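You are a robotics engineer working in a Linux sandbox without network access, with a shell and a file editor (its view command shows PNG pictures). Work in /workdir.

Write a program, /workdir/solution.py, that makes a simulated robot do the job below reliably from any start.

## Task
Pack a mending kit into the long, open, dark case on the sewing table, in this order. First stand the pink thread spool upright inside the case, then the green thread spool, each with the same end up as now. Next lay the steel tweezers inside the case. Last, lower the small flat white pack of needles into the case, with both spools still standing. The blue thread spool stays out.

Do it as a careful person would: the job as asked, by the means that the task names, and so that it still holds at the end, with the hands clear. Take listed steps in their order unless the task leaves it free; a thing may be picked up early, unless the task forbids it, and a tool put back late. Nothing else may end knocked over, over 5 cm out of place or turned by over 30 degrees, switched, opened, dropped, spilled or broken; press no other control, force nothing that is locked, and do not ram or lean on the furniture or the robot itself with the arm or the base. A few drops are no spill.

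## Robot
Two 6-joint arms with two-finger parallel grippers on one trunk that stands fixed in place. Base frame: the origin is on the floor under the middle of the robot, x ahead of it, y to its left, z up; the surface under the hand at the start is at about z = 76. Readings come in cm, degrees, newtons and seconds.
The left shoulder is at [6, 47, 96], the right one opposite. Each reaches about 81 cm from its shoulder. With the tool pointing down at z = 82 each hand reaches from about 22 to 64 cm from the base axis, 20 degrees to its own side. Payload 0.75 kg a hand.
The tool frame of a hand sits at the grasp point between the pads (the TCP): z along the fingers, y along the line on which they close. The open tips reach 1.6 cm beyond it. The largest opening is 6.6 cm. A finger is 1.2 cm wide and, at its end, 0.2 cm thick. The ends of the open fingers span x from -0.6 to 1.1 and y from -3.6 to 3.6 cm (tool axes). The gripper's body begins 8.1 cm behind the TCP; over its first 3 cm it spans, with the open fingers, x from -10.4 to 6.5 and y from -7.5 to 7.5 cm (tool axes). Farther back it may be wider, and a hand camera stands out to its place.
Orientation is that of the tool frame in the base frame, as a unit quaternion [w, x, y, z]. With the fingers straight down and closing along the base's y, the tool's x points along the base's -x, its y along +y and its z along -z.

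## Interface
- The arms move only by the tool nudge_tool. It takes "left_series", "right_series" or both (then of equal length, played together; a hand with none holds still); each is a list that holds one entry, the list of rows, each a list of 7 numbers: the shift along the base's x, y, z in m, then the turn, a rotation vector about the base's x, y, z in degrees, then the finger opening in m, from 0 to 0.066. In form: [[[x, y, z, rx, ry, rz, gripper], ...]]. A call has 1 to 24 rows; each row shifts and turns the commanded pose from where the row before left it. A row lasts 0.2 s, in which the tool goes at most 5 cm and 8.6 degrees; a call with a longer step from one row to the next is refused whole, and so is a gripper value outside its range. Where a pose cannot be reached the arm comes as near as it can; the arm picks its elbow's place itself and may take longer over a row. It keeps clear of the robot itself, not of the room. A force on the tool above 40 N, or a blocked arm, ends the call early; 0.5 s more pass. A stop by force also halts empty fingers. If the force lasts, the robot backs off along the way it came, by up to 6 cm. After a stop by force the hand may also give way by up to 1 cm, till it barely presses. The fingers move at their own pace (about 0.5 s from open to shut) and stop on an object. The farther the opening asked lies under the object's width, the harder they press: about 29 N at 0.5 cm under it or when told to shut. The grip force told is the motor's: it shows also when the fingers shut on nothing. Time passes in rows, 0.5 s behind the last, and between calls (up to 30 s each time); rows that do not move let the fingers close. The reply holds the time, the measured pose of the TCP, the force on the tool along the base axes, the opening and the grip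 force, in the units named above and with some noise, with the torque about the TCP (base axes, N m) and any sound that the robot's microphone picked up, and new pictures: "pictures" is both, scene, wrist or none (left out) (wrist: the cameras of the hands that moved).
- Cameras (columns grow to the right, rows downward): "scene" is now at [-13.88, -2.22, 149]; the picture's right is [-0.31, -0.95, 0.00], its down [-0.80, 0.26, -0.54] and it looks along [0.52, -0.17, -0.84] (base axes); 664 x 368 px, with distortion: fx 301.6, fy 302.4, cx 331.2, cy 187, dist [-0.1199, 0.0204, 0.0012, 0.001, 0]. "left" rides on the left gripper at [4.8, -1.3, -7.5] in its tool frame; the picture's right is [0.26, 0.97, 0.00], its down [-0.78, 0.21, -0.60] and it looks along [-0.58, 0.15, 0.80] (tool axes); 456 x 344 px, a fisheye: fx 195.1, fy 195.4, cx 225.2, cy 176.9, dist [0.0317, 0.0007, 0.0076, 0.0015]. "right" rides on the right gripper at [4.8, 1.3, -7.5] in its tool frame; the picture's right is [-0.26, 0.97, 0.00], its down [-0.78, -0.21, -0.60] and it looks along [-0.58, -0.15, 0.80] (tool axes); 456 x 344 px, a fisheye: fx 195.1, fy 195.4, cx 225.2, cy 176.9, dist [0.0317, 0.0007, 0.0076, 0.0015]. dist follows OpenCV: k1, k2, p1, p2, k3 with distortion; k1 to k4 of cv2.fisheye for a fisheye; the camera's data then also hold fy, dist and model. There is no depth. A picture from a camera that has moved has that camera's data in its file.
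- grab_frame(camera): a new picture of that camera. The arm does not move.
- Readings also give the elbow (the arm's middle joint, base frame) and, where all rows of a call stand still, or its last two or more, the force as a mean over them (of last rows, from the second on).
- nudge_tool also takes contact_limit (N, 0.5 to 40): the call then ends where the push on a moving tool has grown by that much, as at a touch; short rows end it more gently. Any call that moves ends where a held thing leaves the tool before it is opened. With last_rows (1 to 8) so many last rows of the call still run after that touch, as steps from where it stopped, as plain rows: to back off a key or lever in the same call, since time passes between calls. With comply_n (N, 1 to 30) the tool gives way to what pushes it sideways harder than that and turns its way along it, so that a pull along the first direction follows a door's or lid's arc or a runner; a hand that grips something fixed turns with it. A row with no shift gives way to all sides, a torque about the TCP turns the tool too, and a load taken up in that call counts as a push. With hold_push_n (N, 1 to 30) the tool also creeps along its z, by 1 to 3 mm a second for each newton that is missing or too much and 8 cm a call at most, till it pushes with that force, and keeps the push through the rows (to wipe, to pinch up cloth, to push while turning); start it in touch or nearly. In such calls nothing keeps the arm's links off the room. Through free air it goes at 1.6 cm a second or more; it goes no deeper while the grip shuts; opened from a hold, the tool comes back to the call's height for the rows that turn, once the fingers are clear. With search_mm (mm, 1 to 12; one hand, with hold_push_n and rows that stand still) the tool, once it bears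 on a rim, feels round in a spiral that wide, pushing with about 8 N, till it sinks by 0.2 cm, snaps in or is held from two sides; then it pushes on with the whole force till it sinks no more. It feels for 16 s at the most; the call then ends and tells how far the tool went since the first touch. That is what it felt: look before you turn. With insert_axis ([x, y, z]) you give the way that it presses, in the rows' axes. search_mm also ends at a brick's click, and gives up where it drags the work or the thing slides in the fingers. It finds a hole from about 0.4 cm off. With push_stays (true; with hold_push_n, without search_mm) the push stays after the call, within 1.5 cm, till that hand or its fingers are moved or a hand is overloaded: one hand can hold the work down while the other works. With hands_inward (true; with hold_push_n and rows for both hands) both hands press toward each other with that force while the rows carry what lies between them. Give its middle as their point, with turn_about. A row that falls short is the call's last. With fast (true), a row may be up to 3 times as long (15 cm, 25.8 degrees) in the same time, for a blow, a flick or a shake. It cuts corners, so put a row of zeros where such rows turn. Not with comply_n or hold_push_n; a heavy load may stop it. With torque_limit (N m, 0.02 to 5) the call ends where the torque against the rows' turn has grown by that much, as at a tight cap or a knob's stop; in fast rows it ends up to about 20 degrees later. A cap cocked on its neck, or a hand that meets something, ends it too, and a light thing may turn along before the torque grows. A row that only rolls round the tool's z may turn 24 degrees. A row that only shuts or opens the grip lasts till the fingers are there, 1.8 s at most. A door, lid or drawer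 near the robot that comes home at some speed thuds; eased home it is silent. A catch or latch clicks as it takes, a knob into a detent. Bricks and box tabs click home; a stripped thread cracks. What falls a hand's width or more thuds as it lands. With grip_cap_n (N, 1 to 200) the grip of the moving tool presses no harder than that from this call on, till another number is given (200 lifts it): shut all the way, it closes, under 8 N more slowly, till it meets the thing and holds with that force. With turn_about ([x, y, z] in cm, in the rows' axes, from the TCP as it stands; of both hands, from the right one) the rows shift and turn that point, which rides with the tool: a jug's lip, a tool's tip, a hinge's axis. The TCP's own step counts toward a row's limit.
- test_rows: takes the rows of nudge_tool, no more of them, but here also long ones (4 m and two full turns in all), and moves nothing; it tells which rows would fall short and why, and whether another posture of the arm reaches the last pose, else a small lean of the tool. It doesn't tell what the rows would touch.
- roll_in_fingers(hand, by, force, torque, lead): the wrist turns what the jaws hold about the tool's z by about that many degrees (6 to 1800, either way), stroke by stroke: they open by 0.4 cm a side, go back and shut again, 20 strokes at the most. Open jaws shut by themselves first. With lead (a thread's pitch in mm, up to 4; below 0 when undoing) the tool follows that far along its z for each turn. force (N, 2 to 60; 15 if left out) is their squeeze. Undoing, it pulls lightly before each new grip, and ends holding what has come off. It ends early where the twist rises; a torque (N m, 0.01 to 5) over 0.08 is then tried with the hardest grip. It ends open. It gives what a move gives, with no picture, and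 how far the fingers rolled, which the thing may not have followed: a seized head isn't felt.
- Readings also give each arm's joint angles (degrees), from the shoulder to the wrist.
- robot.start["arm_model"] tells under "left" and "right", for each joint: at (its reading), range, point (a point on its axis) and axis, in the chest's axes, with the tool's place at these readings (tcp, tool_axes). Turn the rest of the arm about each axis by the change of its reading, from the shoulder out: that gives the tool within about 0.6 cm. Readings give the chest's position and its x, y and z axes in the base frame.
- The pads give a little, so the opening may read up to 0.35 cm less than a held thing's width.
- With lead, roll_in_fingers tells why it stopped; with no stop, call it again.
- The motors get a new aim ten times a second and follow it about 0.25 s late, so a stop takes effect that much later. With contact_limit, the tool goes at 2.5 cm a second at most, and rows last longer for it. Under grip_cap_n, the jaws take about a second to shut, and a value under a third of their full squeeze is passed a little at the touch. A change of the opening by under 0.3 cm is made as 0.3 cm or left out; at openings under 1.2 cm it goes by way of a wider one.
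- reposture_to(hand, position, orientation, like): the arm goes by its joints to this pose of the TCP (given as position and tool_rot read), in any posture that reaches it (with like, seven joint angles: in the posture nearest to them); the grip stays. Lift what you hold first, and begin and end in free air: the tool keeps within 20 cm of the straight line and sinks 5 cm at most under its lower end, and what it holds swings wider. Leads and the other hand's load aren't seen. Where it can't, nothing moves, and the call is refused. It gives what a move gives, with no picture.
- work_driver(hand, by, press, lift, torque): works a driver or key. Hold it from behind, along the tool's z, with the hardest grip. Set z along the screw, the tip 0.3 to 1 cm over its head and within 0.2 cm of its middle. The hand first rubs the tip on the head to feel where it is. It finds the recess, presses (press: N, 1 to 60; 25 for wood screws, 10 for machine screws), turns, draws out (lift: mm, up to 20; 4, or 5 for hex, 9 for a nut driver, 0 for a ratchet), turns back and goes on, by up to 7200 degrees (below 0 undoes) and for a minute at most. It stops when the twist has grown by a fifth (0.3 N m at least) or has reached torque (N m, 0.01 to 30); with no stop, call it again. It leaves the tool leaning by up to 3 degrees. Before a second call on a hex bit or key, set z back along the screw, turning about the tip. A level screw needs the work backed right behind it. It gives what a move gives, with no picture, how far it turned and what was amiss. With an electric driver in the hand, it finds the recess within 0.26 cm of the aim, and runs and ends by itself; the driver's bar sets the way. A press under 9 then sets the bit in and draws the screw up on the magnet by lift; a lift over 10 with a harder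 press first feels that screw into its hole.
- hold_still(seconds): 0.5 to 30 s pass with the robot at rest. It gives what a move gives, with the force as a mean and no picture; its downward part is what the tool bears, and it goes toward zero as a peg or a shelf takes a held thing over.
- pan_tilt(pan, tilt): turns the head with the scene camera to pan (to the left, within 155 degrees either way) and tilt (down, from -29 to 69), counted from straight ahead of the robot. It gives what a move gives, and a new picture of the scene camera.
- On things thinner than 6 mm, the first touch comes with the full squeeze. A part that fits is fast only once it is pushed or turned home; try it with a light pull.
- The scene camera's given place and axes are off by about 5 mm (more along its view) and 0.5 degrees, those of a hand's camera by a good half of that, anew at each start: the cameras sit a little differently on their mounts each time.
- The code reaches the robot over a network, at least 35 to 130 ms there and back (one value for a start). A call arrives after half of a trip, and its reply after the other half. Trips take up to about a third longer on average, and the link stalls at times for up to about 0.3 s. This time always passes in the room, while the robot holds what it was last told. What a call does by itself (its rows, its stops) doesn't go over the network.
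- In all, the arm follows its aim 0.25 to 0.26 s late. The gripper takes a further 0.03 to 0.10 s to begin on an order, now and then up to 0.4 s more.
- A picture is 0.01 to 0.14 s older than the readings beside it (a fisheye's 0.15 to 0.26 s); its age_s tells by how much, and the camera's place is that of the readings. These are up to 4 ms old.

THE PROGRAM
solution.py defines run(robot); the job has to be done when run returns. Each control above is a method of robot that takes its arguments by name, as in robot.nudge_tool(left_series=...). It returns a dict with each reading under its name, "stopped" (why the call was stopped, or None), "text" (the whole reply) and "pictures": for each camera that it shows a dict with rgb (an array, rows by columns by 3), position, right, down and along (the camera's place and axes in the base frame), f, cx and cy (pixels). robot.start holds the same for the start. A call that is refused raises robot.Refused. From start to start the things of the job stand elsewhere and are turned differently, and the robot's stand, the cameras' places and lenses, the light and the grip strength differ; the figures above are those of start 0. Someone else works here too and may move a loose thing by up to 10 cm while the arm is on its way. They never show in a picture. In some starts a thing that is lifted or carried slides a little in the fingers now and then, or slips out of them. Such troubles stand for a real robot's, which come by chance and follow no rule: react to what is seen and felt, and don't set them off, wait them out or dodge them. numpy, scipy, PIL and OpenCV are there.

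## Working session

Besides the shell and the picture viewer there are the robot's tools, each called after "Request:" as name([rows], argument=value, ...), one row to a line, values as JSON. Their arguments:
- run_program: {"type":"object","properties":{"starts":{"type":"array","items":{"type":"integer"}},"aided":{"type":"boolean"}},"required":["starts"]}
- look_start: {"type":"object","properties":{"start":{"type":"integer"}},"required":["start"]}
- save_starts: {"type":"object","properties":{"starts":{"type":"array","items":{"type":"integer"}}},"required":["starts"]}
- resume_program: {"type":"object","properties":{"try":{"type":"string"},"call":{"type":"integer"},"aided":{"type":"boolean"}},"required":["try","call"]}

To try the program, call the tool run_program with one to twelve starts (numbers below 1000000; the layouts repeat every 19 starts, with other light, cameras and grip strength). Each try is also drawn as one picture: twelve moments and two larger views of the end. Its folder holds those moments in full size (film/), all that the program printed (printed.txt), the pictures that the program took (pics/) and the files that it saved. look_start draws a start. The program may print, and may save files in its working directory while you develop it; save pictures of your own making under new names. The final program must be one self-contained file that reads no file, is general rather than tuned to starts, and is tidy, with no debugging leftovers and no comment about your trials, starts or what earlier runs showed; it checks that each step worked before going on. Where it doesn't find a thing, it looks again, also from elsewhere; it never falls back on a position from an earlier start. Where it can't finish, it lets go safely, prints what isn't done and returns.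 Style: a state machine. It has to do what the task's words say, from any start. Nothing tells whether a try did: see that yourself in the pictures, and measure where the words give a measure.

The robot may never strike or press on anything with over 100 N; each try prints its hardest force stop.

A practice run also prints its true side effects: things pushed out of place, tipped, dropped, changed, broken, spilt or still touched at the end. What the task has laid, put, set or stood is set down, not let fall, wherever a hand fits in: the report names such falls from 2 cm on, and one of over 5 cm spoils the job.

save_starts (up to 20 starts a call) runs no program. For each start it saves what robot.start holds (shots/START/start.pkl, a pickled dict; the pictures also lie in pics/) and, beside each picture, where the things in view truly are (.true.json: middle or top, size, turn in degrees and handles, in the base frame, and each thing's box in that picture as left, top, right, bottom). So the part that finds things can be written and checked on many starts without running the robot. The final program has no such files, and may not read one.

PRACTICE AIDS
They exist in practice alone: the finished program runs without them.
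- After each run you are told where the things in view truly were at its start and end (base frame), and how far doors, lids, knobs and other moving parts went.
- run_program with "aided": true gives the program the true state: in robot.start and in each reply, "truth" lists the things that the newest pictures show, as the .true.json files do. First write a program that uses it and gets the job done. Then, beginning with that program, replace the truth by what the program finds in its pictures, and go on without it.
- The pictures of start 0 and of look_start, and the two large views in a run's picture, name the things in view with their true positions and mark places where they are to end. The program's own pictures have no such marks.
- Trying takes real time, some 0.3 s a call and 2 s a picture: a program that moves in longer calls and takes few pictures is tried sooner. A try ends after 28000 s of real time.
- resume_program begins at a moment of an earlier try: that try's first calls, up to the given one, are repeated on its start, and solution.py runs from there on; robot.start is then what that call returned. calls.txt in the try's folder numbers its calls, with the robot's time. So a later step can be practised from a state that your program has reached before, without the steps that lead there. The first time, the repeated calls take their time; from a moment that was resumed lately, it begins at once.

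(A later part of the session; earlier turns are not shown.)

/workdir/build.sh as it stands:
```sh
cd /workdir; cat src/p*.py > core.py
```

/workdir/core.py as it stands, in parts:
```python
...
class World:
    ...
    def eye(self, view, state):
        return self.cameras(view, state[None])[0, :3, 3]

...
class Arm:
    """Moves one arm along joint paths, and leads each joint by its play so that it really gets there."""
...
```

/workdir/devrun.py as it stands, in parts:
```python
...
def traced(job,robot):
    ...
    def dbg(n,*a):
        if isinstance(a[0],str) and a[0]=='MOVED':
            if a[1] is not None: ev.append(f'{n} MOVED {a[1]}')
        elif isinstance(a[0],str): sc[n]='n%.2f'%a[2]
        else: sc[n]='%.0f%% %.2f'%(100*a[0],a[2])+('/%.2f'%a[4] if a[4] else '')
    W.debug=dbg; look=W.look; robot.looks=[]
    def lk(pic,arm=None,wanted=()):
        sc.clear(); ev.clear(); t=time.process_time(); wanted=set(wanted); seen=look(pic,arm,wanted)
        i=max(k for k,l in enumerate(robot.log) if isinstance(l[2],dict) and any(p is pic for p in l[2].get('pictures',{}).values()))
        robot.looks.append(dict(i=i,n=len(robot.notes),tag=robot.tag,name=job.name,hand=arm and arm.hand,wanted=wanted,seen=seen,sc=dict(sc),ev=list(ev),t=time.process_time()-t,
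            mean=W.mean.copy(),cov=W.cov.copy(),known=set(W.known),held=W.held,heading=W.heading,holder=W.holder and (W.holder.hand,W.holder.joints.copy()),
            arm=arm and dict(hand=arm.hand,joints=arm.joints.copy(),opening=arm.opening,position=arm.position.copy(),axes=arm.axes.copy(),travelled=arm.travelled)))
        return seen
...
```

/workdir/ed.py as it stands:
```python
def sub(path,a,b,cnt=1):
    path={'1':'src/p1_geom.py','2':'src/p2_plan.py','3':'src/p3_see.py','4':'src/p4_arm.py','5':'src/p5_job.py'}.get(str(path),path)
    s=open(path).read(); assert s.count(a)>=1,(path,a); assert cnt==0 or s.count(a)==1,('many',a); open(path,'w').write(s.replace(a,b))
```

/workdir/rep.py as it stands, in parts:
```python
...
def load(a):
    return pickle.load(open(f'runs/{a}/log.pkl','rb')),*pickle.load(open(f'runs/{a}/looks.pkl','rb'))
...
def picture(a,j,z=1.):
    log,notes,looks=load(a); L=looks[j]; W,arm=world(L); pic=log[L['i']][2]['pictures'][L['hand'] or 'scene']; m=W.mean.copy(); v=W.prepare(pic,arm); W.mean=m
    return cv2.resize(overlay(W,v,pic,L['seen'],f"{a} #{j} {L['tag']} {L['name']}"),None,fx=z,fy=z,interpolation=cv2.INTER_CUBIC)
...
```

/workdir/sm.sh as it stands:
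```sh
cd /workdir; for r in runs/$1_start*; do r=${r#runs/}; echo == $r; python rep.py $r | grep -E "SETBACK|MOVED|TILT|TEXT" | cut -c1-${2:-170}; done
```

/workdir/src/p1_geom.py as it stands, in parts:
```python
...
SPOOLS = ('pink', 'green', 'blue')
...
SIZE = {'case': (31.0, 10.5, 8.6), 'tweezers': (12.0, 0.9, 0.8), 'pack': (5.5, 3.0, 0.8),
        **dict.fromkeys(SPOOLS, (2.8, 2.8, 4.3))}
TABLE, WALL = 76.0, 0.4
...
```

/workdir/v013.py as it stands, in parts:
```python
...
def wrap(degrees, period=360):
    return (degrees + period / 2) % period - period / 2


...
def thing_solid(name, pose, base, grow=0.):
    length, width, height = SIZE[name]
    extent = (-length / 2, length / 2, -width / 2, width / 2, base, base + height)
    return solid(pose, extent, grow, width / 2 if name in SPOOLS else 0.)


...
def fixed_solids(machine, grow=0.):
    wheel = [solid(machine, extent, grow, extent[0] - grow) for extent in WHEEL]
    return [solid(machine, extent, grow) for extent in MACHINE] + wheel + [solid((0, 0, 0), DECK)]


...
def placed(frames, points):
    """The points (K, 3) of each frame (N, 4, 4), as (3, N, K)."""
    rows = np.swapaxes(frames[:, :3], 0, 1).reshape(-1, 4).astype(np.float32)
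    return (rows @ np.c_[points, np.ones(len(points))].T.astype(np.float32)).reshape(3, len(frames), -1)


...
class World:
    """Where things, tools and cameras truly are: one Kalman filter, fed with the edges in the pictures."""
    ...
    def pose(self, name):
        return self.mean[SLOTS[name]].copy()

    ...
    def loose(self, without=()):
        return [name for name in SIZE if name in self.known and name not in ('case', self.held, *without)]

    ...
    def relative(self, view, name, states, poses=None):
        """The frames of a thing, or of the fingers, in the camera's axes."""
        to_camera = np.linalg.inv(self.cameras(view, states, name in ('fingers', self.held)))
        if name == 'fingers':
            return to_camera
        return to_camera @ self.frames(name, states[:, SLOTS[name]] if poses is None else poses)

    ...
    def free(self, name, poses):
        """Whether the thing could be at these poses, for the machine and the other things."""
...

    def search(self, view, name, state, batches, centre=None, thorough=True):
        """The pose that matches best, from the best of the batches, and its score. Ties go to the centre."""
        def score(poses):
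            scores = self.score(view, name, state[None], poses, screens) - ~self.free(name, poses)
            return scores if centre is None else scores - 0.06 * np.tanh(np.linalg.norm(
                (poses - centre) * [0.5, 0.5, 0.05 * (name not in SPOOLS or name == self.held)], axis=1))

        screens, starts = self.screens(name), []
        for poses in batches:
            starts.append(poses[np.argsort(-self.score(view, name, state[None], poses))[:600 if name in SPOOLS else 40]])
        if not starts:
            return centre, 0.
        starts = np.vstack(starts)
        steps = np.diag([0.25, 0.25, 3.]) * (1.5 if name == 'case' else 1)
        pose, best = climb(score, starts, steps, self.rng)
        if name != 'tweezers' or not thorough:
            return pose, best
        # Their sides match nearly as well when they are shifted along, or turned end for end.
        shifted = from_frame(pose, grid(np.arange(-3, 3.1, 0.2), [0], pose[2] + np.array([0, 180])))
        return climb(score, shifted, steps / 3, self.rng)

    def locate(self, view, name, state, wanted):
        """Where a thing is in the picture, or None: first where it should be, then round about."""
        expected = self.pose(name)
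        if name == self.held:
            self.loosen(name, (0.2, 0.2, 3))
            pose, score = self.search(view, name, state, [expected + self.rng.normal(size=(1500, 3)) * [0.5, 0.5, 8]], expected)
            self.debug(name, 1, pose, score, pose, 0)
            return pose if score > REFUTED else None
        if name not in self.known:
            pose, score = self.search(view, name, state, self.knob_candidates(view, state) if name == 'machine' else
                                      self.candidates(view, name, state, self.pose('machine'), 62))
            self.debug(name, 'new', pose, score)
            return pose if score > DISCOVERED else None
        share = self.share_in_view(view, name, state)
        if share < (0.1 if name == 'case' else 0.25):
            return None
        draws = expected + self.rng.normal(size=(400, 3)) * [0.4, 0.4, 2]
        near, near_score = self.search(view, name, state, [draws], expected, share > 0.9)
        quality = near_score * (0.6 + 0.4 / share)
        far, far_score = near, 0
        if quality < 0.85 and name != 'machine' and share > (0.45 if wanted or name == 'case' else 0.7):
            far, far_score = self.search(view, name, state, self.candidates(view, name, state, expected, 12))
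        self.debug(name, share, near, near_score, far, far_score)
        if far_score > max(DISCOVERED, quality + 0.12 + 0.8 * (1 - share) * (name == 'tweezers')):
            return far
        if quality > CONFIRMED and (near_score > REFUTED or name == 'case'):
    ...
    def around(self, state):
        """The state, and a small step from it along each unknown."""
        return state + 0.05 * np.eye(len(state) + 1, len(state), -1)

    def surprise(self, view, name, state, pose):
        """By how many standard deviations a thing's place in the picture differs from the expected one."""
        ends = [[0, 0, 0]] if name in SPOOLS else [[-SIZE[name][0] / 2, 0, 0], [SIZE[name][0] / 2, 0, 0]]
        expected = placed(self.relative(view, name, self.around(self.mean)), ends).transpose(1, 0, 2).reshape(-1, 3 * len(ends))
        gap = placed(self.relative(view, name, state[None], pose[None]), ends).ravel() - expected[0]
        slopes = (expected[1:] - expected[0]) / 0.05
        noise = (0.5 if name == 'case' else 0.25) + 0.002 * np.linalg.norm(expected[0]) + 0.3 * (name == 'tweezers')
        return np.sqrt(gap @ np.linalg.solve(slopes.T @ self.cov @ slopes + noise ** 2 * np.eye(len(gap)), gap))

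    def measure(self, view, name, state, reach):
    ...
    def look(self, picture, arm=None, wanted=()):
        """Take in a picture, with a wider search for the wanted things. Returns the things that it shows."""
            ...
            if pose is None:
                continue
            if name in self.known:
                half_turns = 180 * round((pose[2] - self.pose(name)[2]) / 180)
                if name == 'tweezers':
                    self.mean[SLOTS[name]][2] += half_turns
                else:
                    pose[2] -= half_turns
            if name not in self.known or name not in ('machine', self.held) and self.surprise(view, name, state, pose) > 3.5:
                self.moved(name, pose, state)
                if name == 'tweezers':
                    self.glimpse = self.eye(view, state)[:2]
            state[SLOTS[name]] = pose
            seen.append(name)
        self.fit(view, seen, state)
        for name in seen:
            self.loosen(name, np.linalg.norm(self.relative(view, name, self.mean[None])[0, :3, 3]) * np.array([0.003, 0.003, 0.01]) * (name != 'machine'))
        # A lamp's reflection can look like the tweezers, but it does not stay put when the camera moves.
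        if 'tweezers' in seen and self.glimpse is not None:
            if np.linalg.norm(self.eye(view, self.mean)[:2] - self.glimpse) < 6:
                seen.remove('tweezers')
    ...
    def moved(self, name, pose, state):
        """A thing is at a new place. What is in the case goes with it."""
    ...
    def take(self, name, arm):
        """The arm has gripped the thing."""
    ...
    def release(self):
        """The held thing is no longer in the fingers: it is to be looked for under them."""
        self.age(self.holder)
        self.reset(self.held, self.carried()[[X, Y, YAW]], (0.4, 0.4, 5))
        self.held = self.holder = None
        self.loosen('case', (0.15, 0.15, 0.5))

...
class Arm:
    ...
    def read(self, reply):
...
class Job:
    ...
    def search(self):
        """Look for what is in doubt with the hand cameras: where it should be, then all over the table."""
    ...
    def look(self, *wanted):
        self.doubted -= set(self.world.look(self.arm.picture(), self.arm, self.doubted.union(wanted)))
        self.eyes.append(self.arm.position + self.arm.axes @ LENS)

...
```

```bash
cd /workdir; sh sm.sh 013 200; ls runs/013_start21
```

```text
== 013_start20
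== 013_start21
 87 SETBACK in inspect the left arm was stopped: stopped in row 3 (left hand): the force on the tool passed its limit at 40 N (the readings are from after the stop); the commanded pose is now the meas
 91 SETBACK in inspect the left arm was stopped: stopped in row 2 (left hand): the force on the tool passed its limit at 40 N (the readings are from after the stop); the commanded pose is now the meas
 95 SETBACK in inspect the left arm was stopped: stopped in row 1 (left hand): the force on the tool passed its limit at 40 N (the readings are from after the stop); the commanded pose is now the meas
133 #24 insp l |gre 100% 1.00 (-0.3 1.0) |pin 100% 1.00 (-0.3 1.0) |twe 100% 0.94 (0.8 0.2 -179) TILT90
133 SETBACK in plan no room in the case for the needle pack
137 #25 insp l |cas 48% 0.72 (-0.0 1.0 1) |pac 75% 0.91 (0.2 0.9 1) |twe 100% 0.99 (0.6 0.4 -179) TILT90
150 #28 carr l |pac 100% 0.84 HELD[ 0.3  1.9  7.2] d[-0.2  0.8 -0.2] t26/24 |twe 100% 0.89 (0.3 0.5 -179) TILT90
156 #29 lowe l |pac 100% 1.00 HELD[ 0.3  2.   5.6] d[-0.   1.2 -0.4] t26/24 |twe 100% 0.84/0.89 X TILT90 tweezers MOVED [-1.3  1.   1. ]
160 SETBACK in set_down the left arm was stopped: stopped in row 1 (left hand): the force on the tool passed its limit at 40 N (the readings are from after the stop); the commanded pose is now the mea
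164 #30 insp l |cas 50% 0.72 (0.0 0.8 1) |pac 100% 0.95 HELD[ 0.2  2.1  5.9] d[-0.1  1.1 -0.4] t28/26 |twe 100% 0.90 X TILT90
166 #31 carr l |pac 100% 0.98 HELD[ 0.3  2.   6.2] d[-0.1  1.1 -0.2] t32/30 |twe 100% 0.85 X TILT90
172 #32 lowe l |pac 100% 1.00 HELD[ 0.2  2.2  4.4] d[-0.1  1.2 -0.4] t29/27 case MOVED [ 1.5 -0.5  0.1]
172 SETBACK in lower the case is not where it was
173 SETBACK in recover the left arm was stopped: stopped in row 4 (left hand): the force on the tool passed its limit at 40 N (the readings are from after the stop); the commanded pose is now the meas
176 #33 insp l |cas 52% 0.49/0.71 (1.3 -0.2 2) |pac 100% 0.97 HELD[ 0.2  2.1  5. ] d[ 0.1  1.  -0.7] t30/28 |twe 100% 0.83/0.62 X TILT90
178 #34 carr l |pac 100% 1.00 HELD[ 0.2  2.1  5.1] d[ 0.   1.1 -0.7] t32/30 |twe 100% 0.89 X TILT90 case MOVED [-1.2  1.1 -4.5]
178 SETBACK in carry the case is not where it was
180 #35 insp l |cas 46% 0.68 (-0.4 0.9 2) |blu 83% 0.34/0.47 X |pac 100% 1.00 HELD[ 0.2  2.1  4.9] d[ 0.1  1.1 -0.7] t32/30 |twe 100% 0.93 X TILT90
182 #36 carr l |pac 100% 0.84 HELD[ 0.3  2.   6.3] d[-0.2  0.8 -0.5] t12/9 |twe 75% 0.93 X TILT90
187 #37 lowe l |pac 100% 1.00 HELD[ 0.2  2.   5.1] d[-0.2  1.  -0.4] t9/7 case MOVED [ 0.5  0.3  5. ]
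199 #38 insp l |gre 100% 1.00 (-0.3 0.9) |pin 100% 0.99 (-0.2 0.8) |pac 80% 0.99 (0.1 1.1 1) |twe 100% 0.81/0.72 X TILT90
201 #39 sear l |twe 100% 0.74/0.78 (0.0 1.0 -179) TILT90 case MOVED [ 0.  -0.3 -7. ]
== 013_start28
 37 #9 appr r |pin 100% 1.00 (-0.5 0.0) |pac 80% 0.91 (-0.2 -0.1 0) |twe 100% 0.99 (-0.5 -0.1 0) case MOVED [ 0.3  0.8 -5.8]
 39 #10 desc r |pin 100% 0.01/0.76 (-0.3 -0.0) |twe 100% 0.99 (-0.5 -0.1 0) pink MOVED [-3.7 -4.2 78.5]
 39 SETBACK in descend the pink spool is not where it was
 62 SETBACK in lower the left arm was stopped: stopped in row 3 (left hand): the force on the tool passed its limit at 40 N (the readings are from after the stop); the commanded pose is now the measur
168 SETBACK in set_down the left arm was stopped: stopped in row 3 (left hand): the force on the tool passed its limit at 40 N (the readings are from after the stop); the commanded pose is now the mea
173 #35 insp l |cas 42% 0.64 (-0.3 0.2 0) |gre 45% 0.75 (-0.3 0.4) |pin 100% 1.00 (-0.3 0.1) |twe 100% 0.87 (-0.4 0.0 -179) TILT90
202 #40 insp r |gre 90% 0.99 (-0.3 0.1) |pin 100% 1.00 (-0.3 0.2) |pac 80% 0.91 (-0.3 0.1 0) |twe 100% 0.72/0.73 (-0.3 0.2 -179) TILT90
== 013_start31
 10 #4 appr l |pin 100% 0.34/0.81 (0.6 -0.1) pink MOVED [-1.9 -8.6 -7.8]
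 10 SETBACK in approach the pink spool is not where it was
 71 #17 desc l |twe 100% 0.74/0.78 X tweezers MOVED [ 1.7 -0.7  0.7]
 80 SETBACK in carry the case is not where it was
 86 #21 carr l |blu 100% 0.59/0.62 (0.1 -0.4) case MOVED [ 1.7 -0.4  2.9]
== 013_start37
 19 SETBACK in carry there is too little room round the pink spool
== 013_start40
 23 SETBACK in lower the left arm was stopped: stopped in row 1 (left hand): the force on the tool passed its limit at 40 N (the readings are from after the stop); the commanded pose is now the measur
 56 SETBACK in carry there is too little room round the green spool
 76 #19 desc l |gre 100% 1.00 (-0.0 -0.5) case MOVED [ 0.2  0.6  8.7]
 83 SETBACK in carry there is too little room round the green spool
176 #40 insp l |gre 100% 1.00 (-0.2 -0.4) |pin 56% 0.80 (-0.2 -0.4) |pac 80% 0.93 (-0.1 -0.5 -3) TILT10 |twe 100% 0.84/0.85 (-0.3 -0.3 0)
calls.txt
film
film.png
log.pkl
looks.pkl
pics
printed.txt
solution.py
```

```bash
cd /workdir; cat rep.py; cat tplan.py; cat two.sh; cat ed.py; ls runs; python - <<'E'
import pickle
log=pickle.load(open('runs/013_start21/log.pkl','rb'))
print(log[87][2]['text'][:900])
E
```

```text
# report of a run: python rep.py RUN [from [to]]
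import sys,pickle,types,numpy as np,core as C,lay,cv2
from t3 import truth_of,overlay
np.set_printoptions(precision=1,suppress=True,linewidth=170,sign=' ')
def load(a):
    return pickle.load(open(f'runs/{a}/log.pkl','rb')),*pickle.load(open(f'runs/{a}/looks.pkl','rb'))
def world(L):
    W=C.World(np.random.default_rng(0)); W.mean,W.cov,W.known,W.held,W.heading=L['mean'].copy(),L['cov'].copy(),set(L['known']),L['held'],L['heading']
    arm=L['arm'] and types.SimpleNamespace(**L['arm'])
    W.holder=L['holder'] and (arm if arm and arm.hand==L['holder'][0] else types.SimpleNamespace(hand=L['holder'][0],joints=L['holder'][1]))
    if arm: W.travelled[arm.hand]=arm.travelled
    return W,arm
def report(a,lo=0,hi=9999):
    log,notes,looks=load(a); last=lay.layout(int(a.split('start')[1])); k=0
    for j,L in enumerate(looks+[None]):
        for n in notes[k:L['n'] if L else None]:
            if lo<=int(n.split()[0])<=hi: print(n)
        if not L: break
        k=L['n']; W,arm=world(L); rep=log[L['i']][2]; T={}
        if 'truth' in rep:
            if W.held: last[W.held][:2]=W.carried()[:2]
            T=truth_of(rep,last)
        o=f"{L['i']:3d} #{j} {L['tag'][:4]} {(L['hand'] or 's')[0]}"
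        for n in ('case','green','blue','pink','pack','tweezers'):
            if n not in L['sc']: continue
            err=W.pose(n)[:2]-last[n][:2]-W.pose('case')[:2]+last['case'][:2] if n in last and T else np.zeros(2)
            if n not in L['wanted'] and n!=W.held and (n in L['seen'] and np.linalg.norm(err)<.6 or n not in L['seen'] and int(L['sc'][n].split('%')[0])<70): continue
            o+=f' |{n[:3]} {L["sc"][n]}'+' X'*(n not in L['seen'])
            if n==W.held:
                o+=' HELD%s'%W.pose(n)
                if n in T:
                    f=W.tools(arm.hand,arm.joints,W.mean[None])[0]@W.frames(n,W.pose(n)[None])[0]; c=f@[0,0,C.SIZE[n][2]/2,1]
                    o+=' d%s t%.0f/%d'%(c[:3]-T[n]['centre'],np.degrees(np.arccos(f[2,2])),T[n].get('tilt',0))
            elif n in L['seen'] and n in T:
                d=W.pose(n)-last[n]; o+=' (%.1f %.1f'%tuple(d[:2])+(' %.0f)'%C.wrap(d[2],360 if n=='tweezers' else 180) if n not in C.SPOOLS else ')')
            if n in T and T[n].get('tilt') and n!=W.held: o+=' TILT%d'%T[n]['tilt']
        if lo<=L['i']<=hi: print(o,*L['ev'])
def picture(a,j,z=1.):
    log,notes,looks=load(a); L=looks[j]; W,arm=world(L); pic=log[L['i']][2]['pictures'][L['hand'] or 'scene']; m=W.mean.copy(); v=W.prepare(pic,arm); W.mean=m
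    return cv2.resize(overlay(W,v,pic,L['seen'],f"{a} #{j} {L['tag']} {L['name']}"),None,fx=z,fy=z,interpolation=cv2.INTER_CUBIC)
if __name__=='__main__':
    if sys.argv[1]=='show':
        from mont import mont
        mont([picture(a.split(':')[0],int(j),1.3) for a in sys.argv[3:] for j in a.split(':')[1].split(',')],int(sys.argv[2]),'v/a.png')
    else: report(sys.argv[1],*map(int,sys.argv[2:]))
import sys,time,numpy as np,core as C
from lay import layout
np.set_printoptions(precision=1,suppress=True,linewidth=170,sign=' ')
def one(L,rng,verbose=True):
    L=dict(L); placed={}; out=[]
    fixed=C.fixed_solids(L['machine'],0.3)
    for i,name in enumerate(C.ORDER):
        t0=time.time(); choices={}; G={}; hands={}
        def table(skip): return fixed+[C.thing_solid(n,L[n],C.TABLE,.1) for n in L if n not in skip and n!='machine' and n not in placed]
        for k,n in enumerate(C.ORDER[i:]):
            G[n]={(h,t):v for h in C.HANDS for t,v in C.table_holds(n,h,np.array([*L[n][:2],C.TABLE,L[n][2]]),table(C.ORDER[i:i+k+1]),rng).items()}
            m=min([g[0] for g in G[n].values()]+[50])
            R=[C.case_holds(n,h,L['case'],fixed+C.case_walls(L['case'])+[C.thing_solid(p,placed[p],C.FLOOR,.15) for p in placed],{t:min(G[n].get((h,t),[np.inf])[0]-m,C.REGRASP_COST) for t in C.TILTS},rng) for h in C.HANDS]
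            choices[n]=np.vstack([r[0] for r in R]),np.concatenate([r[1] for r in R]); hands[n]=['left']*len(R[0][1])+['right']*len(R[1][1])
        if not hands[name]: out.append(f'{name}: NO PLACE'); continue
        k=C.choose_place(choices,rng); hand=hands[name][k]; hold=choices[name][0][k]
        g=G[name].get((hand,hold[C.TILT])); s=''
        if not G[name]: s='NO GRIP'
        elif g is None or g[0]>C.REGRASP_COST+min(x[0] for x in G[name].values()):
            grip,put=C.plan_regrasp(name,{a:b[0] for a,b in G[name].items()},(hand,hold[C.TILT]),C.table_spots(name,L['machine'],table([name]),L[name]),table([name]),rng)
            s=f'RE {grip[0][0]}{grip[1]:.0f} g{G[name][grip][0]:.0f}' if grip else 'NO REGRASP'
        else: s=f'g{g[0]:.0f}'
        uv=C.to_frame(L['case'],hold[:3])
        out.append(f'{name[:2]} {hand[0]}{hold[C.TILT]:.0f} ({uv[0]:.0f},{uv[1]:.0f},{C.wrap(hold[3]-L["case"][2],180):.0f},{C.rise(name,hold)+hold[2]-C.FLOOR:.1f}) c{choices[name][1][k]:.0f} {s}'+(f' [{C.DBG:.0f} {time.time()-t0:.0f}s]' if i==0 else ''))
        placed[name]=hold[[0,1,3]]
    return ' | '.join(out)
if __name__=='__main__':
    for s in map(int,sys.argv[1:]): print(s,one(layout(s),np.random.default_rng(0)),flush=True)
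export OMP_NUM_THREADS=1 OPENBLAS_NUM_THREADS=1
cd /workdir; python $1 $2 > /tmp/a.txt 2>&1 & python $1 $3 > /tmp/b.txt 2>&1; wait; cat /tmp/a.txt /tmp/b.txt
def sub(path,a,b,cnt=1):
    path={'1':'src/p1_geom.py','2':'src/p2_plan.py','3':'src/p3_see.py','4':'src/p4_arm.py','5':'src/p5_job.py'}.get(str(path),path)
    s=open(path).read(); assert s.count(a)>=1,(path,a); assert cnt==0 or s.count(a)==1,('many',a); open(path,'w').write(s.replace(a,b))
002_start4
003_start4
004_start17
004_start7
005_start17
006_start1
007_start1
007_start4
008_start0
009_start0
010_start12
010_start17
010_start2
010_start3
010_start9
011_start19
012_start10
012_start11
012_start13
012_start2
012_start5
012_start8
013_start20
013_start21
013_start28
013_start31
013_start37
013_start40
clock: 162.8
left_position: [71.08, 64.17, 90.97]
left_tool_rot: [-0.09, 0.903, 0.338, 0.251]
left_contact_force: [-30.5, -5.6, -4.7]
left_mean force: [21.57, 3.46, -3.38]
left_moment: [0.06, -0.37, -0.05]
left_opening: 6.55
left_finger_force: 0.1
left_joint angles: [-10.4, 55.9, 0.0, 33.7, -16.6, 63.9, -145.6]
left_elbow: [33.69, 52.11, 107.89]
right_position: [23.02, -51.68, 116.23]
right_tool_rot: [0.005, 0.131, 0.991, -0.002]
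right_contact_force: [0.0, 0.0, 0.1]
right_mean force: [0.06, 0.28, -0.09]
right_moment: [0.0, 0.01, 0.01]
right_opening: 6.59
right_finger_force: 0.1
right_joint angles: [-15.2, -30.9, 0.0, 98.6, -0.1, 111.8, -0.3]
right_elbow: [-3.91, -44.31, 124.79]
left joints allow a turn about the tool's z of: [30.0, -320.0]
chest position: [0.0, 0.01, 96.01]
chest axes: [[1.0, 0.0, 0.0], [0.0, 1.0, 0.0], [0.0, 0.0, 1.0]]
head pan, tilt: [33.9, 39.8]
stops so far: 1, the h
```

```bash
cd /workdir; cat > replay.py <<'E'
# python replay.py RUN.. : re-run the World on the logged pictures; writes runs/RUN/looks2.pkl (rep.py reads it with env L=2)
import sys,pickle,types,time,numpy as np,core as C
np.set_printoptions(precision=1,suppress=True,linewidth=170,sign=' ')
def replay(a):
    log=pickle.load(open(f'runs/{a}/log.pkl','rb')); notes,looks=pickle.load(open(f'runs/{a}/looks.pkl','rb'))
    rb=types.SimpleNamespace(start=log[0][2]); arms={h:C.Arm(rb,h) for h in C.HANDS}; first={h:C.Arm(rb,h) for h in C.HANDS}
    W=C.World(np.random.default_rng(0)); sc={}; ev=[]; out=[]; i=0
    def dbg(n,*a):
        if isinstance(a[0],str) and a[0]=='MOVED':
            if a[1] is not None: ev.append(f'{n} MOVED {a[1]}')
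        elif isinstance(a[0],str): sc[n]='n%.2f'%a[2]
        else: sc[n]='%.0f%% %.2f'%(100*a[0],a[2])+('/%.2f'%a[4] if a[4] else '')
    W.debug=dbg
    for L in looks:
        while i<L['i']:
            i+=1; k,args,r,m=log[i]; h=args.get('hand') or ([x for x in C.HANDS if x+'_series' in args]+[None])[0]
            if m['held'] and not W.held: W.take(m['held'],arms[h])
            if W.held and not m['held']: W.release()
            if h and isinstance(r,dict): arms[h].read(r)
        for n in list(W.known):
            if n not in L['known']: W.known.discard(n)
        sc.clear(); ev.clear(); arm=L['hand'] and (first if L['i']==0 else arms)[L['hand']]; t=time.process_time()
        seen=W.look(log[L['i']][2]['pictures'][L['hand'] or 'scene'],arm,L['wanted'])
        out.append(dict(L,seen=seen,sc=dict(sc),ev=list(ev)+['MISSED %s'%W.missed]*bool(W.missed&{'case',L['name']}),mean=W.mean.copy(),cov=W.cov.copy(),known=set(W.known),heading=W.heading,t=time.process_time()-t))
    pickle.dump((notes,out),open(f'runs/{a}/looks2.pkl','wb'))
for a in sys.argv[1:]: replay(a)
E
python - <<'E'
from ed import sub
sub('rep.py',"open(f'runs/{a}/looks.pkl','rb')","open(f'runs/{a}/looks{os.environ.get(\"L\",\"\")}.pkl','rb')")
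sub('rep.py',"import sys,","import os,sys,")
sub('devrun.py',"ev=list(ev),","ev=list(ev)+['MISSED %s'%W.missed]*bool(W.missed&{'case',job.name}),")
# surprise, vectorised, as a prior of the near search
sub(3,'''    def search(self, view, name, state, batches, centre=None, thorough=True):
        """The pose that matches best, from the best of the batches, and its score. Ties go to the centre."""
        def score(poses):
            scores = self.score(view, name, state[None], poses, screens) - ~self.free(name, poses)
            return scores if centre is None else scores - 0.06 * np.tanh(np.linalg.norm(
                (poses - centre) * [0.5, 0.5, 0.05 * (name not in SPOOLS or name == self.held)], axis=1))
''','''    def search(self, view, name, state, batches, trust=0., thorough=True):
        """The pose that matches best, from the best of the batches, and its score.

        A pose that would be a surprise has to match better by the trust.
        """
        def score(poses):
            scores = self.score(view, name, state[None], poses, screens) - ~self.free(name, poses)
            return scores - (trust and trust * np.minimum(self.surprise(view, name, state, poses), 1) ** 2)
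''')
sub(3,"            return centre, 0.\n","            return None, 0.\n")
sub(3,"[expected + self.rng.normal(size=(1500, 3)) * [0.5, 0.5, 8]], expected)","[expected + self.rng.normal(size=(1500, 3)) * [0.5, 0.5, 8]], 0.15)")
sub(3,"self.search(view, name, state, [draws], expected, share > 0.9)","self.search(view, name, state, [draws], 0.2 * (name != 'machine'), share > 0.9)")
sub(3,'''    def surprise(self, view, name, state, pose):
        """By how many standard deviations a thing's place in the picture differs from the expected one."""
        ends = [[0, 0, 0]] if name in SPOOLS else [[-SIZE[name][0] / 2, 0, 0], [SIZE[name][0] / 2, 0, 0]]
        expected = placed(self.relative(view, name, self.around(self.mean)), ends).transpose(1, 0, 2).reshape(-1, 3 * len(ends))
        gap = placed(self.relative(view, name, state[None], pose[None]), ends).ravel() - expected[0]
        slopes = (expected[1:] - expected[0]) / 0.05
        noise = (0.5 if name == 'case' else 0.25) + 0.002 * np.linalg.norm(expected[0]) + 0.3 * (name == 'tweezers')
        return np.sqrt(gap @ np.linalg.solve(slopes.T @ self.cov @ slopes + noise ** 2 * np.eye(len(gap)), gap))
''','''    def surprise(self, view, name, state, poses):
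        """How far each pose lies from the expected one, for the camera. Over 1 means that the thing has moved."""
        def ends(frames):
            return placed(frames, points).transpose(1, 0, 2).reshape(len(frames), 6)

        length, _, height = SIZE[name]
        points = [[0, 0, 0], [0, 0, height]] if name in SPOOLS else [[-length / 2, 0, 0], [length / 2, 0, 0]]
        yaw = self.pose(name)[2]
        poses = np.c_[poses[:, :2], yaw + wrap(poses[:, 2] - yaw, 180)]
        expected = ends(self.relative(view, name, self.around(self.mean)))
        gaps = ends(self.relative(view, name, state[None], poses)) - expected[0]
        slopes = (expected[1:] - expected[0]) / 0.05
        noise = (0.5 if name in ('case', 'tweezers') else 0.3) + 0.002 * np.linalg.norm(expected[0])
        spread = np.linalg.cholesky(slopes.T @ self.cov @ slopes + noise ** 2 * np.eye(6))
        return np.linalg.norm(np.linalg.solve(spread, gaps.T), axis=0) / 3.5
''')
sub(3,'''and self.surprise(view, name, state, pose) > 3.5:
                self.moved(name, pose, state)
                if name == 'tweezers':
                    self.glimpse = self.eye(view, state)[:2]
''','''and self.surprise(view, name, state, pose[None]) > 1:
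                if name == 'tweezers' and (name not in self.known or np.linalg.norm((pose - self.pose(name))[:2]) > 2.5):
                    self.glimpse = self.eye(view, state)[:2]
                self.moved(name, pose, state)
''')
E
sh build.sh; time bash two.sh replay.py "013_start21 013_start28 013_start20" "013_start31 013_start37 013_start40"; L=2 sh sm.sh 013 200 | grep -v SETBACK | grep -E "==|MOVED|MISS"
```

```text
== 013_start20
== 013_start21
== 013_start28
 39 #10 desc r |pin 100% -0.09/0.76 (-0.3 -0.0) pink MOVED [-3.7 -4.1 72.8]
== 013_start31
  0 #3 surv l |twe 100% 0.15/0.61 X tweezers MOVED [  3.5 -10.   15.6]
 10 #4 appr l |pin 100% -0.19/0.81 (0.7 -0.0) pink MOVED [-1.9 -9.  -6.3]
== 013_start37
== 013_start40
real	0m57.709s
user	1m42.305s
sys	0m8.614s
```

```bash
cd /workdir; L=2 python rep.py 013_start31 | cut -c1-190; L=2 python rep.py 013_start21 130 210 | grep '#' | cut -c1-190
```

```text
  5 #0 surv s
  6 #1 surv s |cas n0.97 (0.8 0.6 -0) |gre n0.95 (0.5 0.6) |blu n0.91 |pin n0.91 (0.6 0.7) |pac n1.00 (0.6 0.6 0) |twe n0.76 X
  0 #2 surv r
  0 #3 surv l |twe 100% 0.15/0.61 X tweezers MOVED [  3.5 -10.   15.6]
  6 plan pink left pick [ 47.9  25.4  76.  206.1 -25.    0.  -15.5   0.9  -1.1  -1.1] place [ 43.3   4.4  76.4  90.7 -25.    0.    0.    0.   -0.    0. ] 8s
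 10 #4 appr l |pin 100% -0.19/0.81 (0.7 -0.0) pink MOVED [-1.9 -9.  -6.3]
 10 SETBACK in approach the pink spool is not where it was
 14 #5 insp l |cas 25% 0.48 (0.4 -0.2 -1) |pin 75% 0.91 (0.7 -0.0)
 14 plan pink left pick [  45.7   16.7   76.   285.    10.     0.     0.     0.     0.     0. ] place [  44.1    4.6   76.4  270.5   10.     0.     0.     0.     0.     0. ] 8s
 17 #6 appr l |blu 100% 0.27/0.20 X |pin 100% 0.98 (0.5 -0.1)
 19 #7 desc l |pin 100% 0.95 (0.6 -0.1)
 24 opening 2.1
 26 #8 carr l |pin 100% 0.70 HELD[  1.5   2.4  10.4] d[-0.1  0.4  0.9] t0/1
 30 #9 lowe l |pin 100% 0.94 HELD[ 1.4  2.3  2.8] d[ 0.   0.6  0.9] t7/1
 30 place [  44.2    5.7   76.4  265.1    4.8    0.     0.     0.     0.     0. ]
 39 #10 insp l |blu 100% 0.52/0.52 (0.1 -0.1) |pin 100% 1.00 (0.5 -0.2) |twe 75% 0.52/0.76 (4.3 -9.6 14)
 40 plan green right pick [ 51.1  -8.4  76.  285.  -30.    0.    0.    0.    0.    0. ] place [ 45.6   8.8  76.4 255.8 -30.    0.    0.    0.    0.    0. ] 5s
 43 #11 appr r |gre 100% 1.00 (0.2 -0.2) |blu 100% 1.00 (0.0 -0.1) |twe 31% 0.80 (4.3 -9.5 14) MISSED {'case'}
 45 #12 desc r |gre 100% 1.00 (0.2 -0.3)
 50 opening 2.32
 52 #13 carr r |gre 100% 0.97 HELD[ -1.    3.  -30.6] d[ 0.4 -0.3  0.2] t4/4
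 55 #14 lowe r |gre 100% 0.96 HELD[ -0.9   2.9 -30.9] d[ 0.5 -0.3  0.3] t0/1
 55 place [ 45.6   8.8  76.4 256.2 -30.9   0.    0.    0.    0.    0. ]
 64 #15 insp r |gre 100% 1.00 (0.5 -0.5) |pin 100% 1.00 (0.4 -0.2)
 66 plan tweezers left pick [  33.    20.9   76.   336.1   10.     0.     0.     0.     0.     0. ] place [  53.2    5.4   76.5  357.3   10.     7.8    0.3    0.     0.     0. ] 4s
 69 #16 appr l
 71 #17 desc l
 78 opening 0.78
 80 #18 carr l MISSED {'case'}
 80 SETBACK in carry the case is not where it was
 82 #19 insp l |cas 27% -0.52 X MISSED {'case'}
 84 #20 sear l |cas 27% 0.40 (0.4 -0.3 -0)
 84 replan tweezers left pick [  35.2   19.8   76.   334.5   10.     0.     0.     0.     0.     0. ] place [ 53.1   4.8  76.4 341.6  10.5   5.7  -0.4  -0.    0.    0. ] 2s
 86 #21 carr l
 89 #22 lowe l
 89 place [ 54.4   4.7  76.4 344.1  10.5   7.   -0.6  -0.    0.    0. ]
 97 #23 insp l |twe 62% 0.43/0.85 (7.2 -2.2 1)
 99 #24 sear l |gre 100% 0.94 (0.2 -0.4) |pin 100% 0.98 (0.3 -0.2) MISSED {'tweezers'}
100 plan pack right pick [ 42.1 -13.4  76.   11.  -15.    0.    0.    0.    0.    0. ] place [ 37.9   8.4  76.4 264.1 -15.   -0.7  -2.8   0.    0.    0. ] 2s
103 #25 appr r |pac 100% 1.00 (0.1 -0.4 0)
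105 #26 desc r |pac 100% 1.00 (0.1 -0.4 0)
110 opening 2.91
112 #27 carr r |pac 100% 1.00 HELD[  0.3   1.7 -14.6] d[ 0.4 -0.2  0. ] t5/5
115 #28 lowe r |pac 100% 1.00 HELD[  0.2   1.8 -15.2] d[ 0.3 -0.3 -0.1] t3/3
115 place [ 37.9   8.3  76.4 264.1 -15.3  -0.7  -2.9   0.    0.    0. ]
127 #29 insp r |gre 75% 0.80 (0.2 -0.3) |pac 100% 1.00 (0.3 -0.3 -1)
129 #30 sear r |pin 100% 1.00 (0.2 -0.4) MISSED {'case'}
133 #24 insp l |gre 100% 1.00 (-0.2 0.9) |pin 100% 1.00 (-0.2 0.9) |twe 100% 0.95 (0.3 0.5 -179) TILT90
137 #25 insp l |cas 48% 0.71 (0.0 0.9 1) |pac 75% 0.91 (0.2 0.7 1)
140 #26 appr l |pac 100% 1.00 (0.1 0.6 1)
142 #27 desc l |pac 100% 1.00 (0.0 0.6 1)
150 #28 carr l |pac 100% 0.85 HELD[ 0.3  1.9  7.2] d[-0.2  0.8 -0.2] t26/24
156 #29 lowe l |pac 100% 1.00 HELD[ 0.3  2.   5.6] d[-0.1  0.9 -0.3] t26/24
164 #30 insp l |cas 50% 0.72 (0.1 1.0 -0) |pac 100% 0.95 HELD[ 0.2  2.1  5.9] d[-0.1  0.8 -0.3] t27/26
166 #31 carr l |pac 100% 0.99 HELD[ 0.3  2.   6.1] d[-0.1  0.8 -0.2] t32/30
172 #32 lowe l |pac 100% 1.00 HELD[ 0.2  2.2  4.4] d[-0.1  1.1 -0.4] t28/27
176 #33 insp l |cas 46% 0.67 (-0.1 0.8 1) |pac 100% 0.97 HELD[ 0.2  2.1  5. ] d[-0.   1.  -0.2] t29/28
178 #34 carr l |blu 83% 0.33/0.41 X |pac 100% 1.00 HELD[ 0.2  2.1  5.2] d[-0.   0.9 -0.2] t31/30
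180 #35 insp l |cas 48% 0.70 (-0.1 0.6 1) |blu 83% 0.34/0.49 X |pac 100% 1.00 HELD[ 0.2  2.1  5. ] d[ 0.   0.9 -0.3] t32/30
182 #36 carr l |pac 100% 0.84 HELD[ 0.3  2.   6.3] d[-0.2  0.7 -0.3] t11/9
187 #37 lowe l |pac 100% 1.00 HELD[ 0.2  2.1  5.1] d[-0.2  0.9 -0.4] t8/7
199 #38 insp l |gre 100% 1.00 (-0.4 0.8) |pin 100% 0.98 (-0.3 0.5) |pac 75% 0.91 (-0.1 0.9 1) |twe 100% 0.82/0.75 (0.0 0.6 -179) TILT90
201 #39 sear l |twe 100% 0.76/0.77 (0.0 0.8 -179) TILT90
```

```bash
cd /workdir; L=2 python rep.py show 2 013_start31:3,17,19,21
```

```text
(no output)
```

View /workdir/v/a.png

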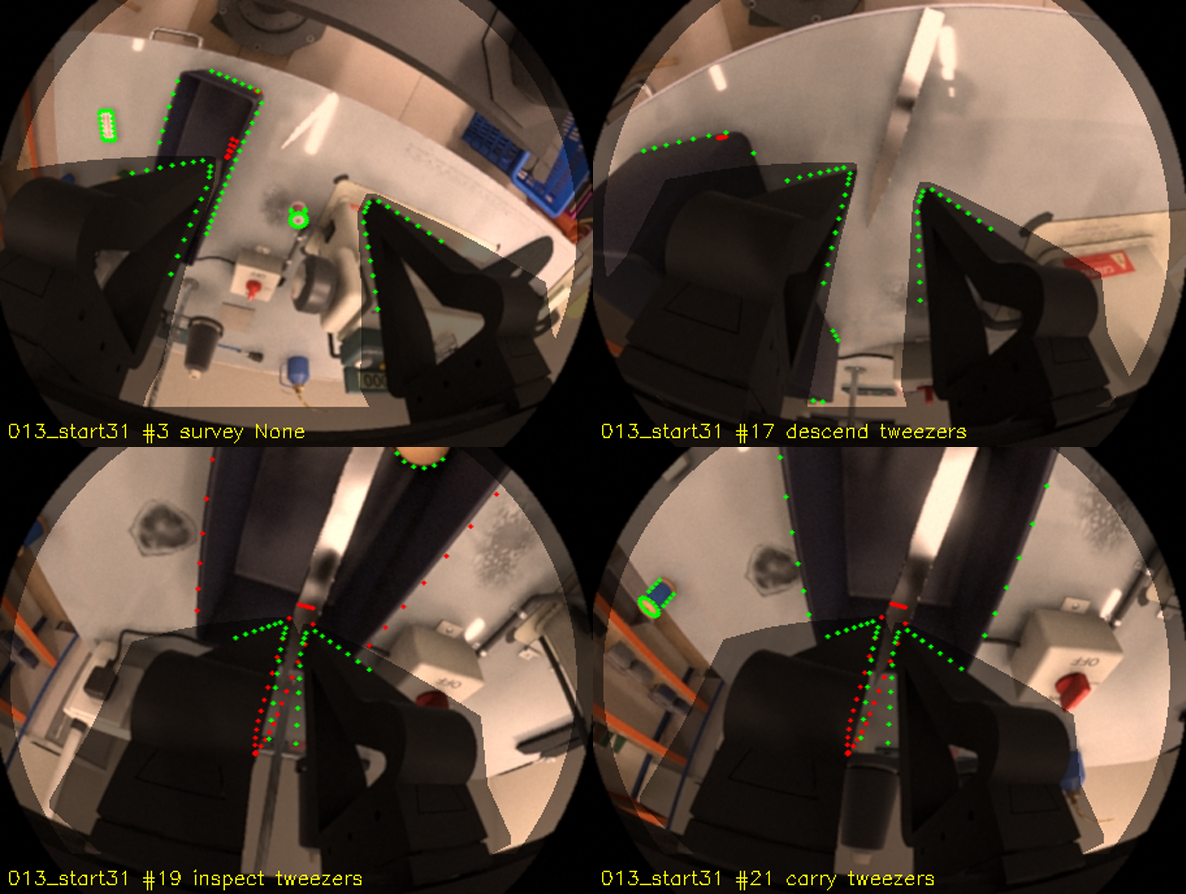

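```bash
cd /workdir; python - <<'E'
import pickle
for f in('looks','looks2'):
    n,L=pickle.load(open(f'runs/013_start31/{f}.pkl','rb'))
    for j in (1,2,3,4,5): print(j,L[j]['sc'],L[j]['seen'])
from ed import sub
sub(3,'''        others = fixed_solids(self.pose('machine')) + [
            thing_solid(other, self.pose(other), TABLE, 0.6) for other in self.loose([name]) if other in SPOOLS]
''','''        others = fixed_solids(self.pose('machine'))
        if name != 'case':
            others += [thing_solid(other, self.pose(other), TABLE, 0.3) for other in self.loose([name]) if other in SPOOLS]
''')
sub(3,"if quality < 0.85 and name != 'machine' and share > (0.45 if wanted or name == 'case' else 0.7):","if quality < 0.85 and share > 0.45 and (wanted or name == 'case' or name in SPOOLS and share > 0.7) and name != 'machine':")
E
sh build.sh; time bash two.sh replay.py "013_start21 013_start28 013_start20" "013_start31 013_start37 013_start40"; L=2 sh sm.sh 013 200 | grep -v SETBACK | grep -E "==|MOVED|MISS"
```

```text
1 {'machine': '100% 0.96', 'case': 'n0.97', 'green': 'n0.95', 'blue': 'n0.91', 'pink': 'n0.91', 'pack': 'n1.00', 'tweezers': 'n0.76'} ['machine', 'case', 'green', 'blue', 'pink', 'pack']
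2 {'case': '46% 0.68', 'green': '100% 0.95', 'blue': '100% 1.00', 'pack': '100% 1.00', 'tweezers': '25% 0.55'} ['case', 'green', 'blue', 'pack', 'tweezers']
3 {'case': '65% 0.83', 'pink': '100% 0.98', 'pack': '100% 0.99', 'tweezers': '100% 0.23/0.53'} ['case', 'pink', 'pack']
4 {'case': '23% 0.44', 'pink': '100% 0.34/0.81', 'tweezers': '38% 0.62'} ['case', 'pink', 'tweezers']
5 {'case': '27% 0.48', 'pink': '75% 0.91', 'tweezers': '69% 0.53'} ['case', 'pink', 'tweezers']
1 {'machine': '100% 0.97', 'case': 'n0.97', 'green': 'n0.95', 'blue': 'n0.91', 'pink': 'n0.91', 'pack': 'n1.00', 'tweezers': 'n0.76'} ['machine', 'case', 'green', 'blue', 'pink', 'pack']
2 {'case': '46% 0.67', 'green': '100% 0.94', 'blue': '100% 0.99', 'pack': '100% 0.99', 'tweezers': '25% 0.56'} ['case', 'green', 'blue', 'pack', 'tweezers']
3 {'case': '62% 0.82', 'pink': '100% 0.99', 'pack': '100% 0.95', 'tweezers': '100% 0.15/0.61'} ['case', 'pink', 'pack']
4 {'case': '23% 0.45', 'pink': '100% -0.19/0.81'} ['case', 'pink']
5 {'case': '25% 0.48', 'pink': '75% 0.91'} ['case', 'pink']
== 013_start20
== 013_start21
== 013_start28
 39 #10 desc r |pin 100% -0.09/0.76 (-0.3 -0.0) pink MOVED [-3.6 -4.4 74.8]
== 013_start31
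 10 #4 appr l |pin 100% -0.19/0.81 (0.6 -0.1) pink MOVED [-1.9 -8.8 -5.8]
 71 #17 desc l |twe 100% 0.60/0.78 (3.2 -1.3 -3) tweezers MOVED [ 2.2 -1.   0.9]
== 013_start37
== 013_start40
real	1m1.291s
user	1m49.705s
sys	0m9.361s
```

```bash
cd /workdir; L=2 python rep.py 013_start31 60 100 | cut -c1-190; L=2 python - <<'E'
import rep,cv2,numpy as np,pickle
log,n,looks=rep.load('013_start31')
ims=[]
for j in (16,17):
    a=rep.picture('013_start31',j,1.)[0:220,130:350]; b=log[looks[j]['i']][2]['pictures']['left']['rgb'][0:220,130:350]
    ims.append(np.hstack([cv2.resize(x,None,fx=2.4,fy=2.4,interpolation=cv2.INTER_CUBIC) for x in(a,b)]))
cv2.imwrite('v/a.png',np.vstack(ims)[...,::-1])
print([t for t in log[71][2]['truth'] if 'twee' in t['name']])
E
```

```text
 64 #15 insp r |gre 100% 1.00 (0.5 -0.5) |pin 100% 1.00 (0.5 -0.3) |twe 100% 0.47 X
 66 plan tweezers left pick [  33.    20.9   76.   336.1   10.     0.     0.     0.     0.     0. ] place [  53.2    5.4   76.5  357.3   10.     7.8    0.3    0.     0.     0. ] 4s
 69 #16 appr l |twe 100% 0.75/0.81 (0.7 -0.1 -1)
 71 #17 desc l |twe 100% 0.60/0.78 (3.2 -1.3 -3) tweezers MOVED [ 2.2 -1.   0.9]
 78 opening 0.78
 80 #18 carr l
 80 SETBACK in carry the case is not where it was
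 82 #19 insp l |cas 27% 0.48 (0.5 -0.4 -0)
 84 #20 sear l |cas 27% 0.46 (0.5 -0.4 -1)
 84 replan tweezers left pick [  35.2   19.8   76.   334.5   10.     0.     0.     0.     0.     0. ] place [ 53.1   4.8  76.4 341.6  10.5   5.7  -0.4  -0.    0.    0. ] 2s
 86 #21 carr l
 89 #22 lowe l
 89 place [ 54.4   4.7  76.4 344.1  10.5   7.   -0.6  -0.    0.    0. ]
 97 #23 insp l |twe 81% 0.79 (3.0 -1.2 -0)
 99 #24 sear l |gre 100% 0.94 (0.3 -0.4) |pin 100% 0.98 (0.4 -0.3) |twe 94% 0.74 (3.2 -1.2 -1)
100 plan pack right pick [ 42.1 -13.4  76.   11.  -15.    0.    0.    0.    0.    0. ] place [ 37.9   8.4  76.4 264.1 -15.   -0.7  -2.8   0.    0.    0. ] 2s
[{'name': 'tweezers', 'centre': [32.2, 21.1, 76.4], 'size': [12.0, 0.9, 0.8], 'yaw': -23.0, 'tilt': 0, 'foot_top_z': [76.0, 76.7]}]
```

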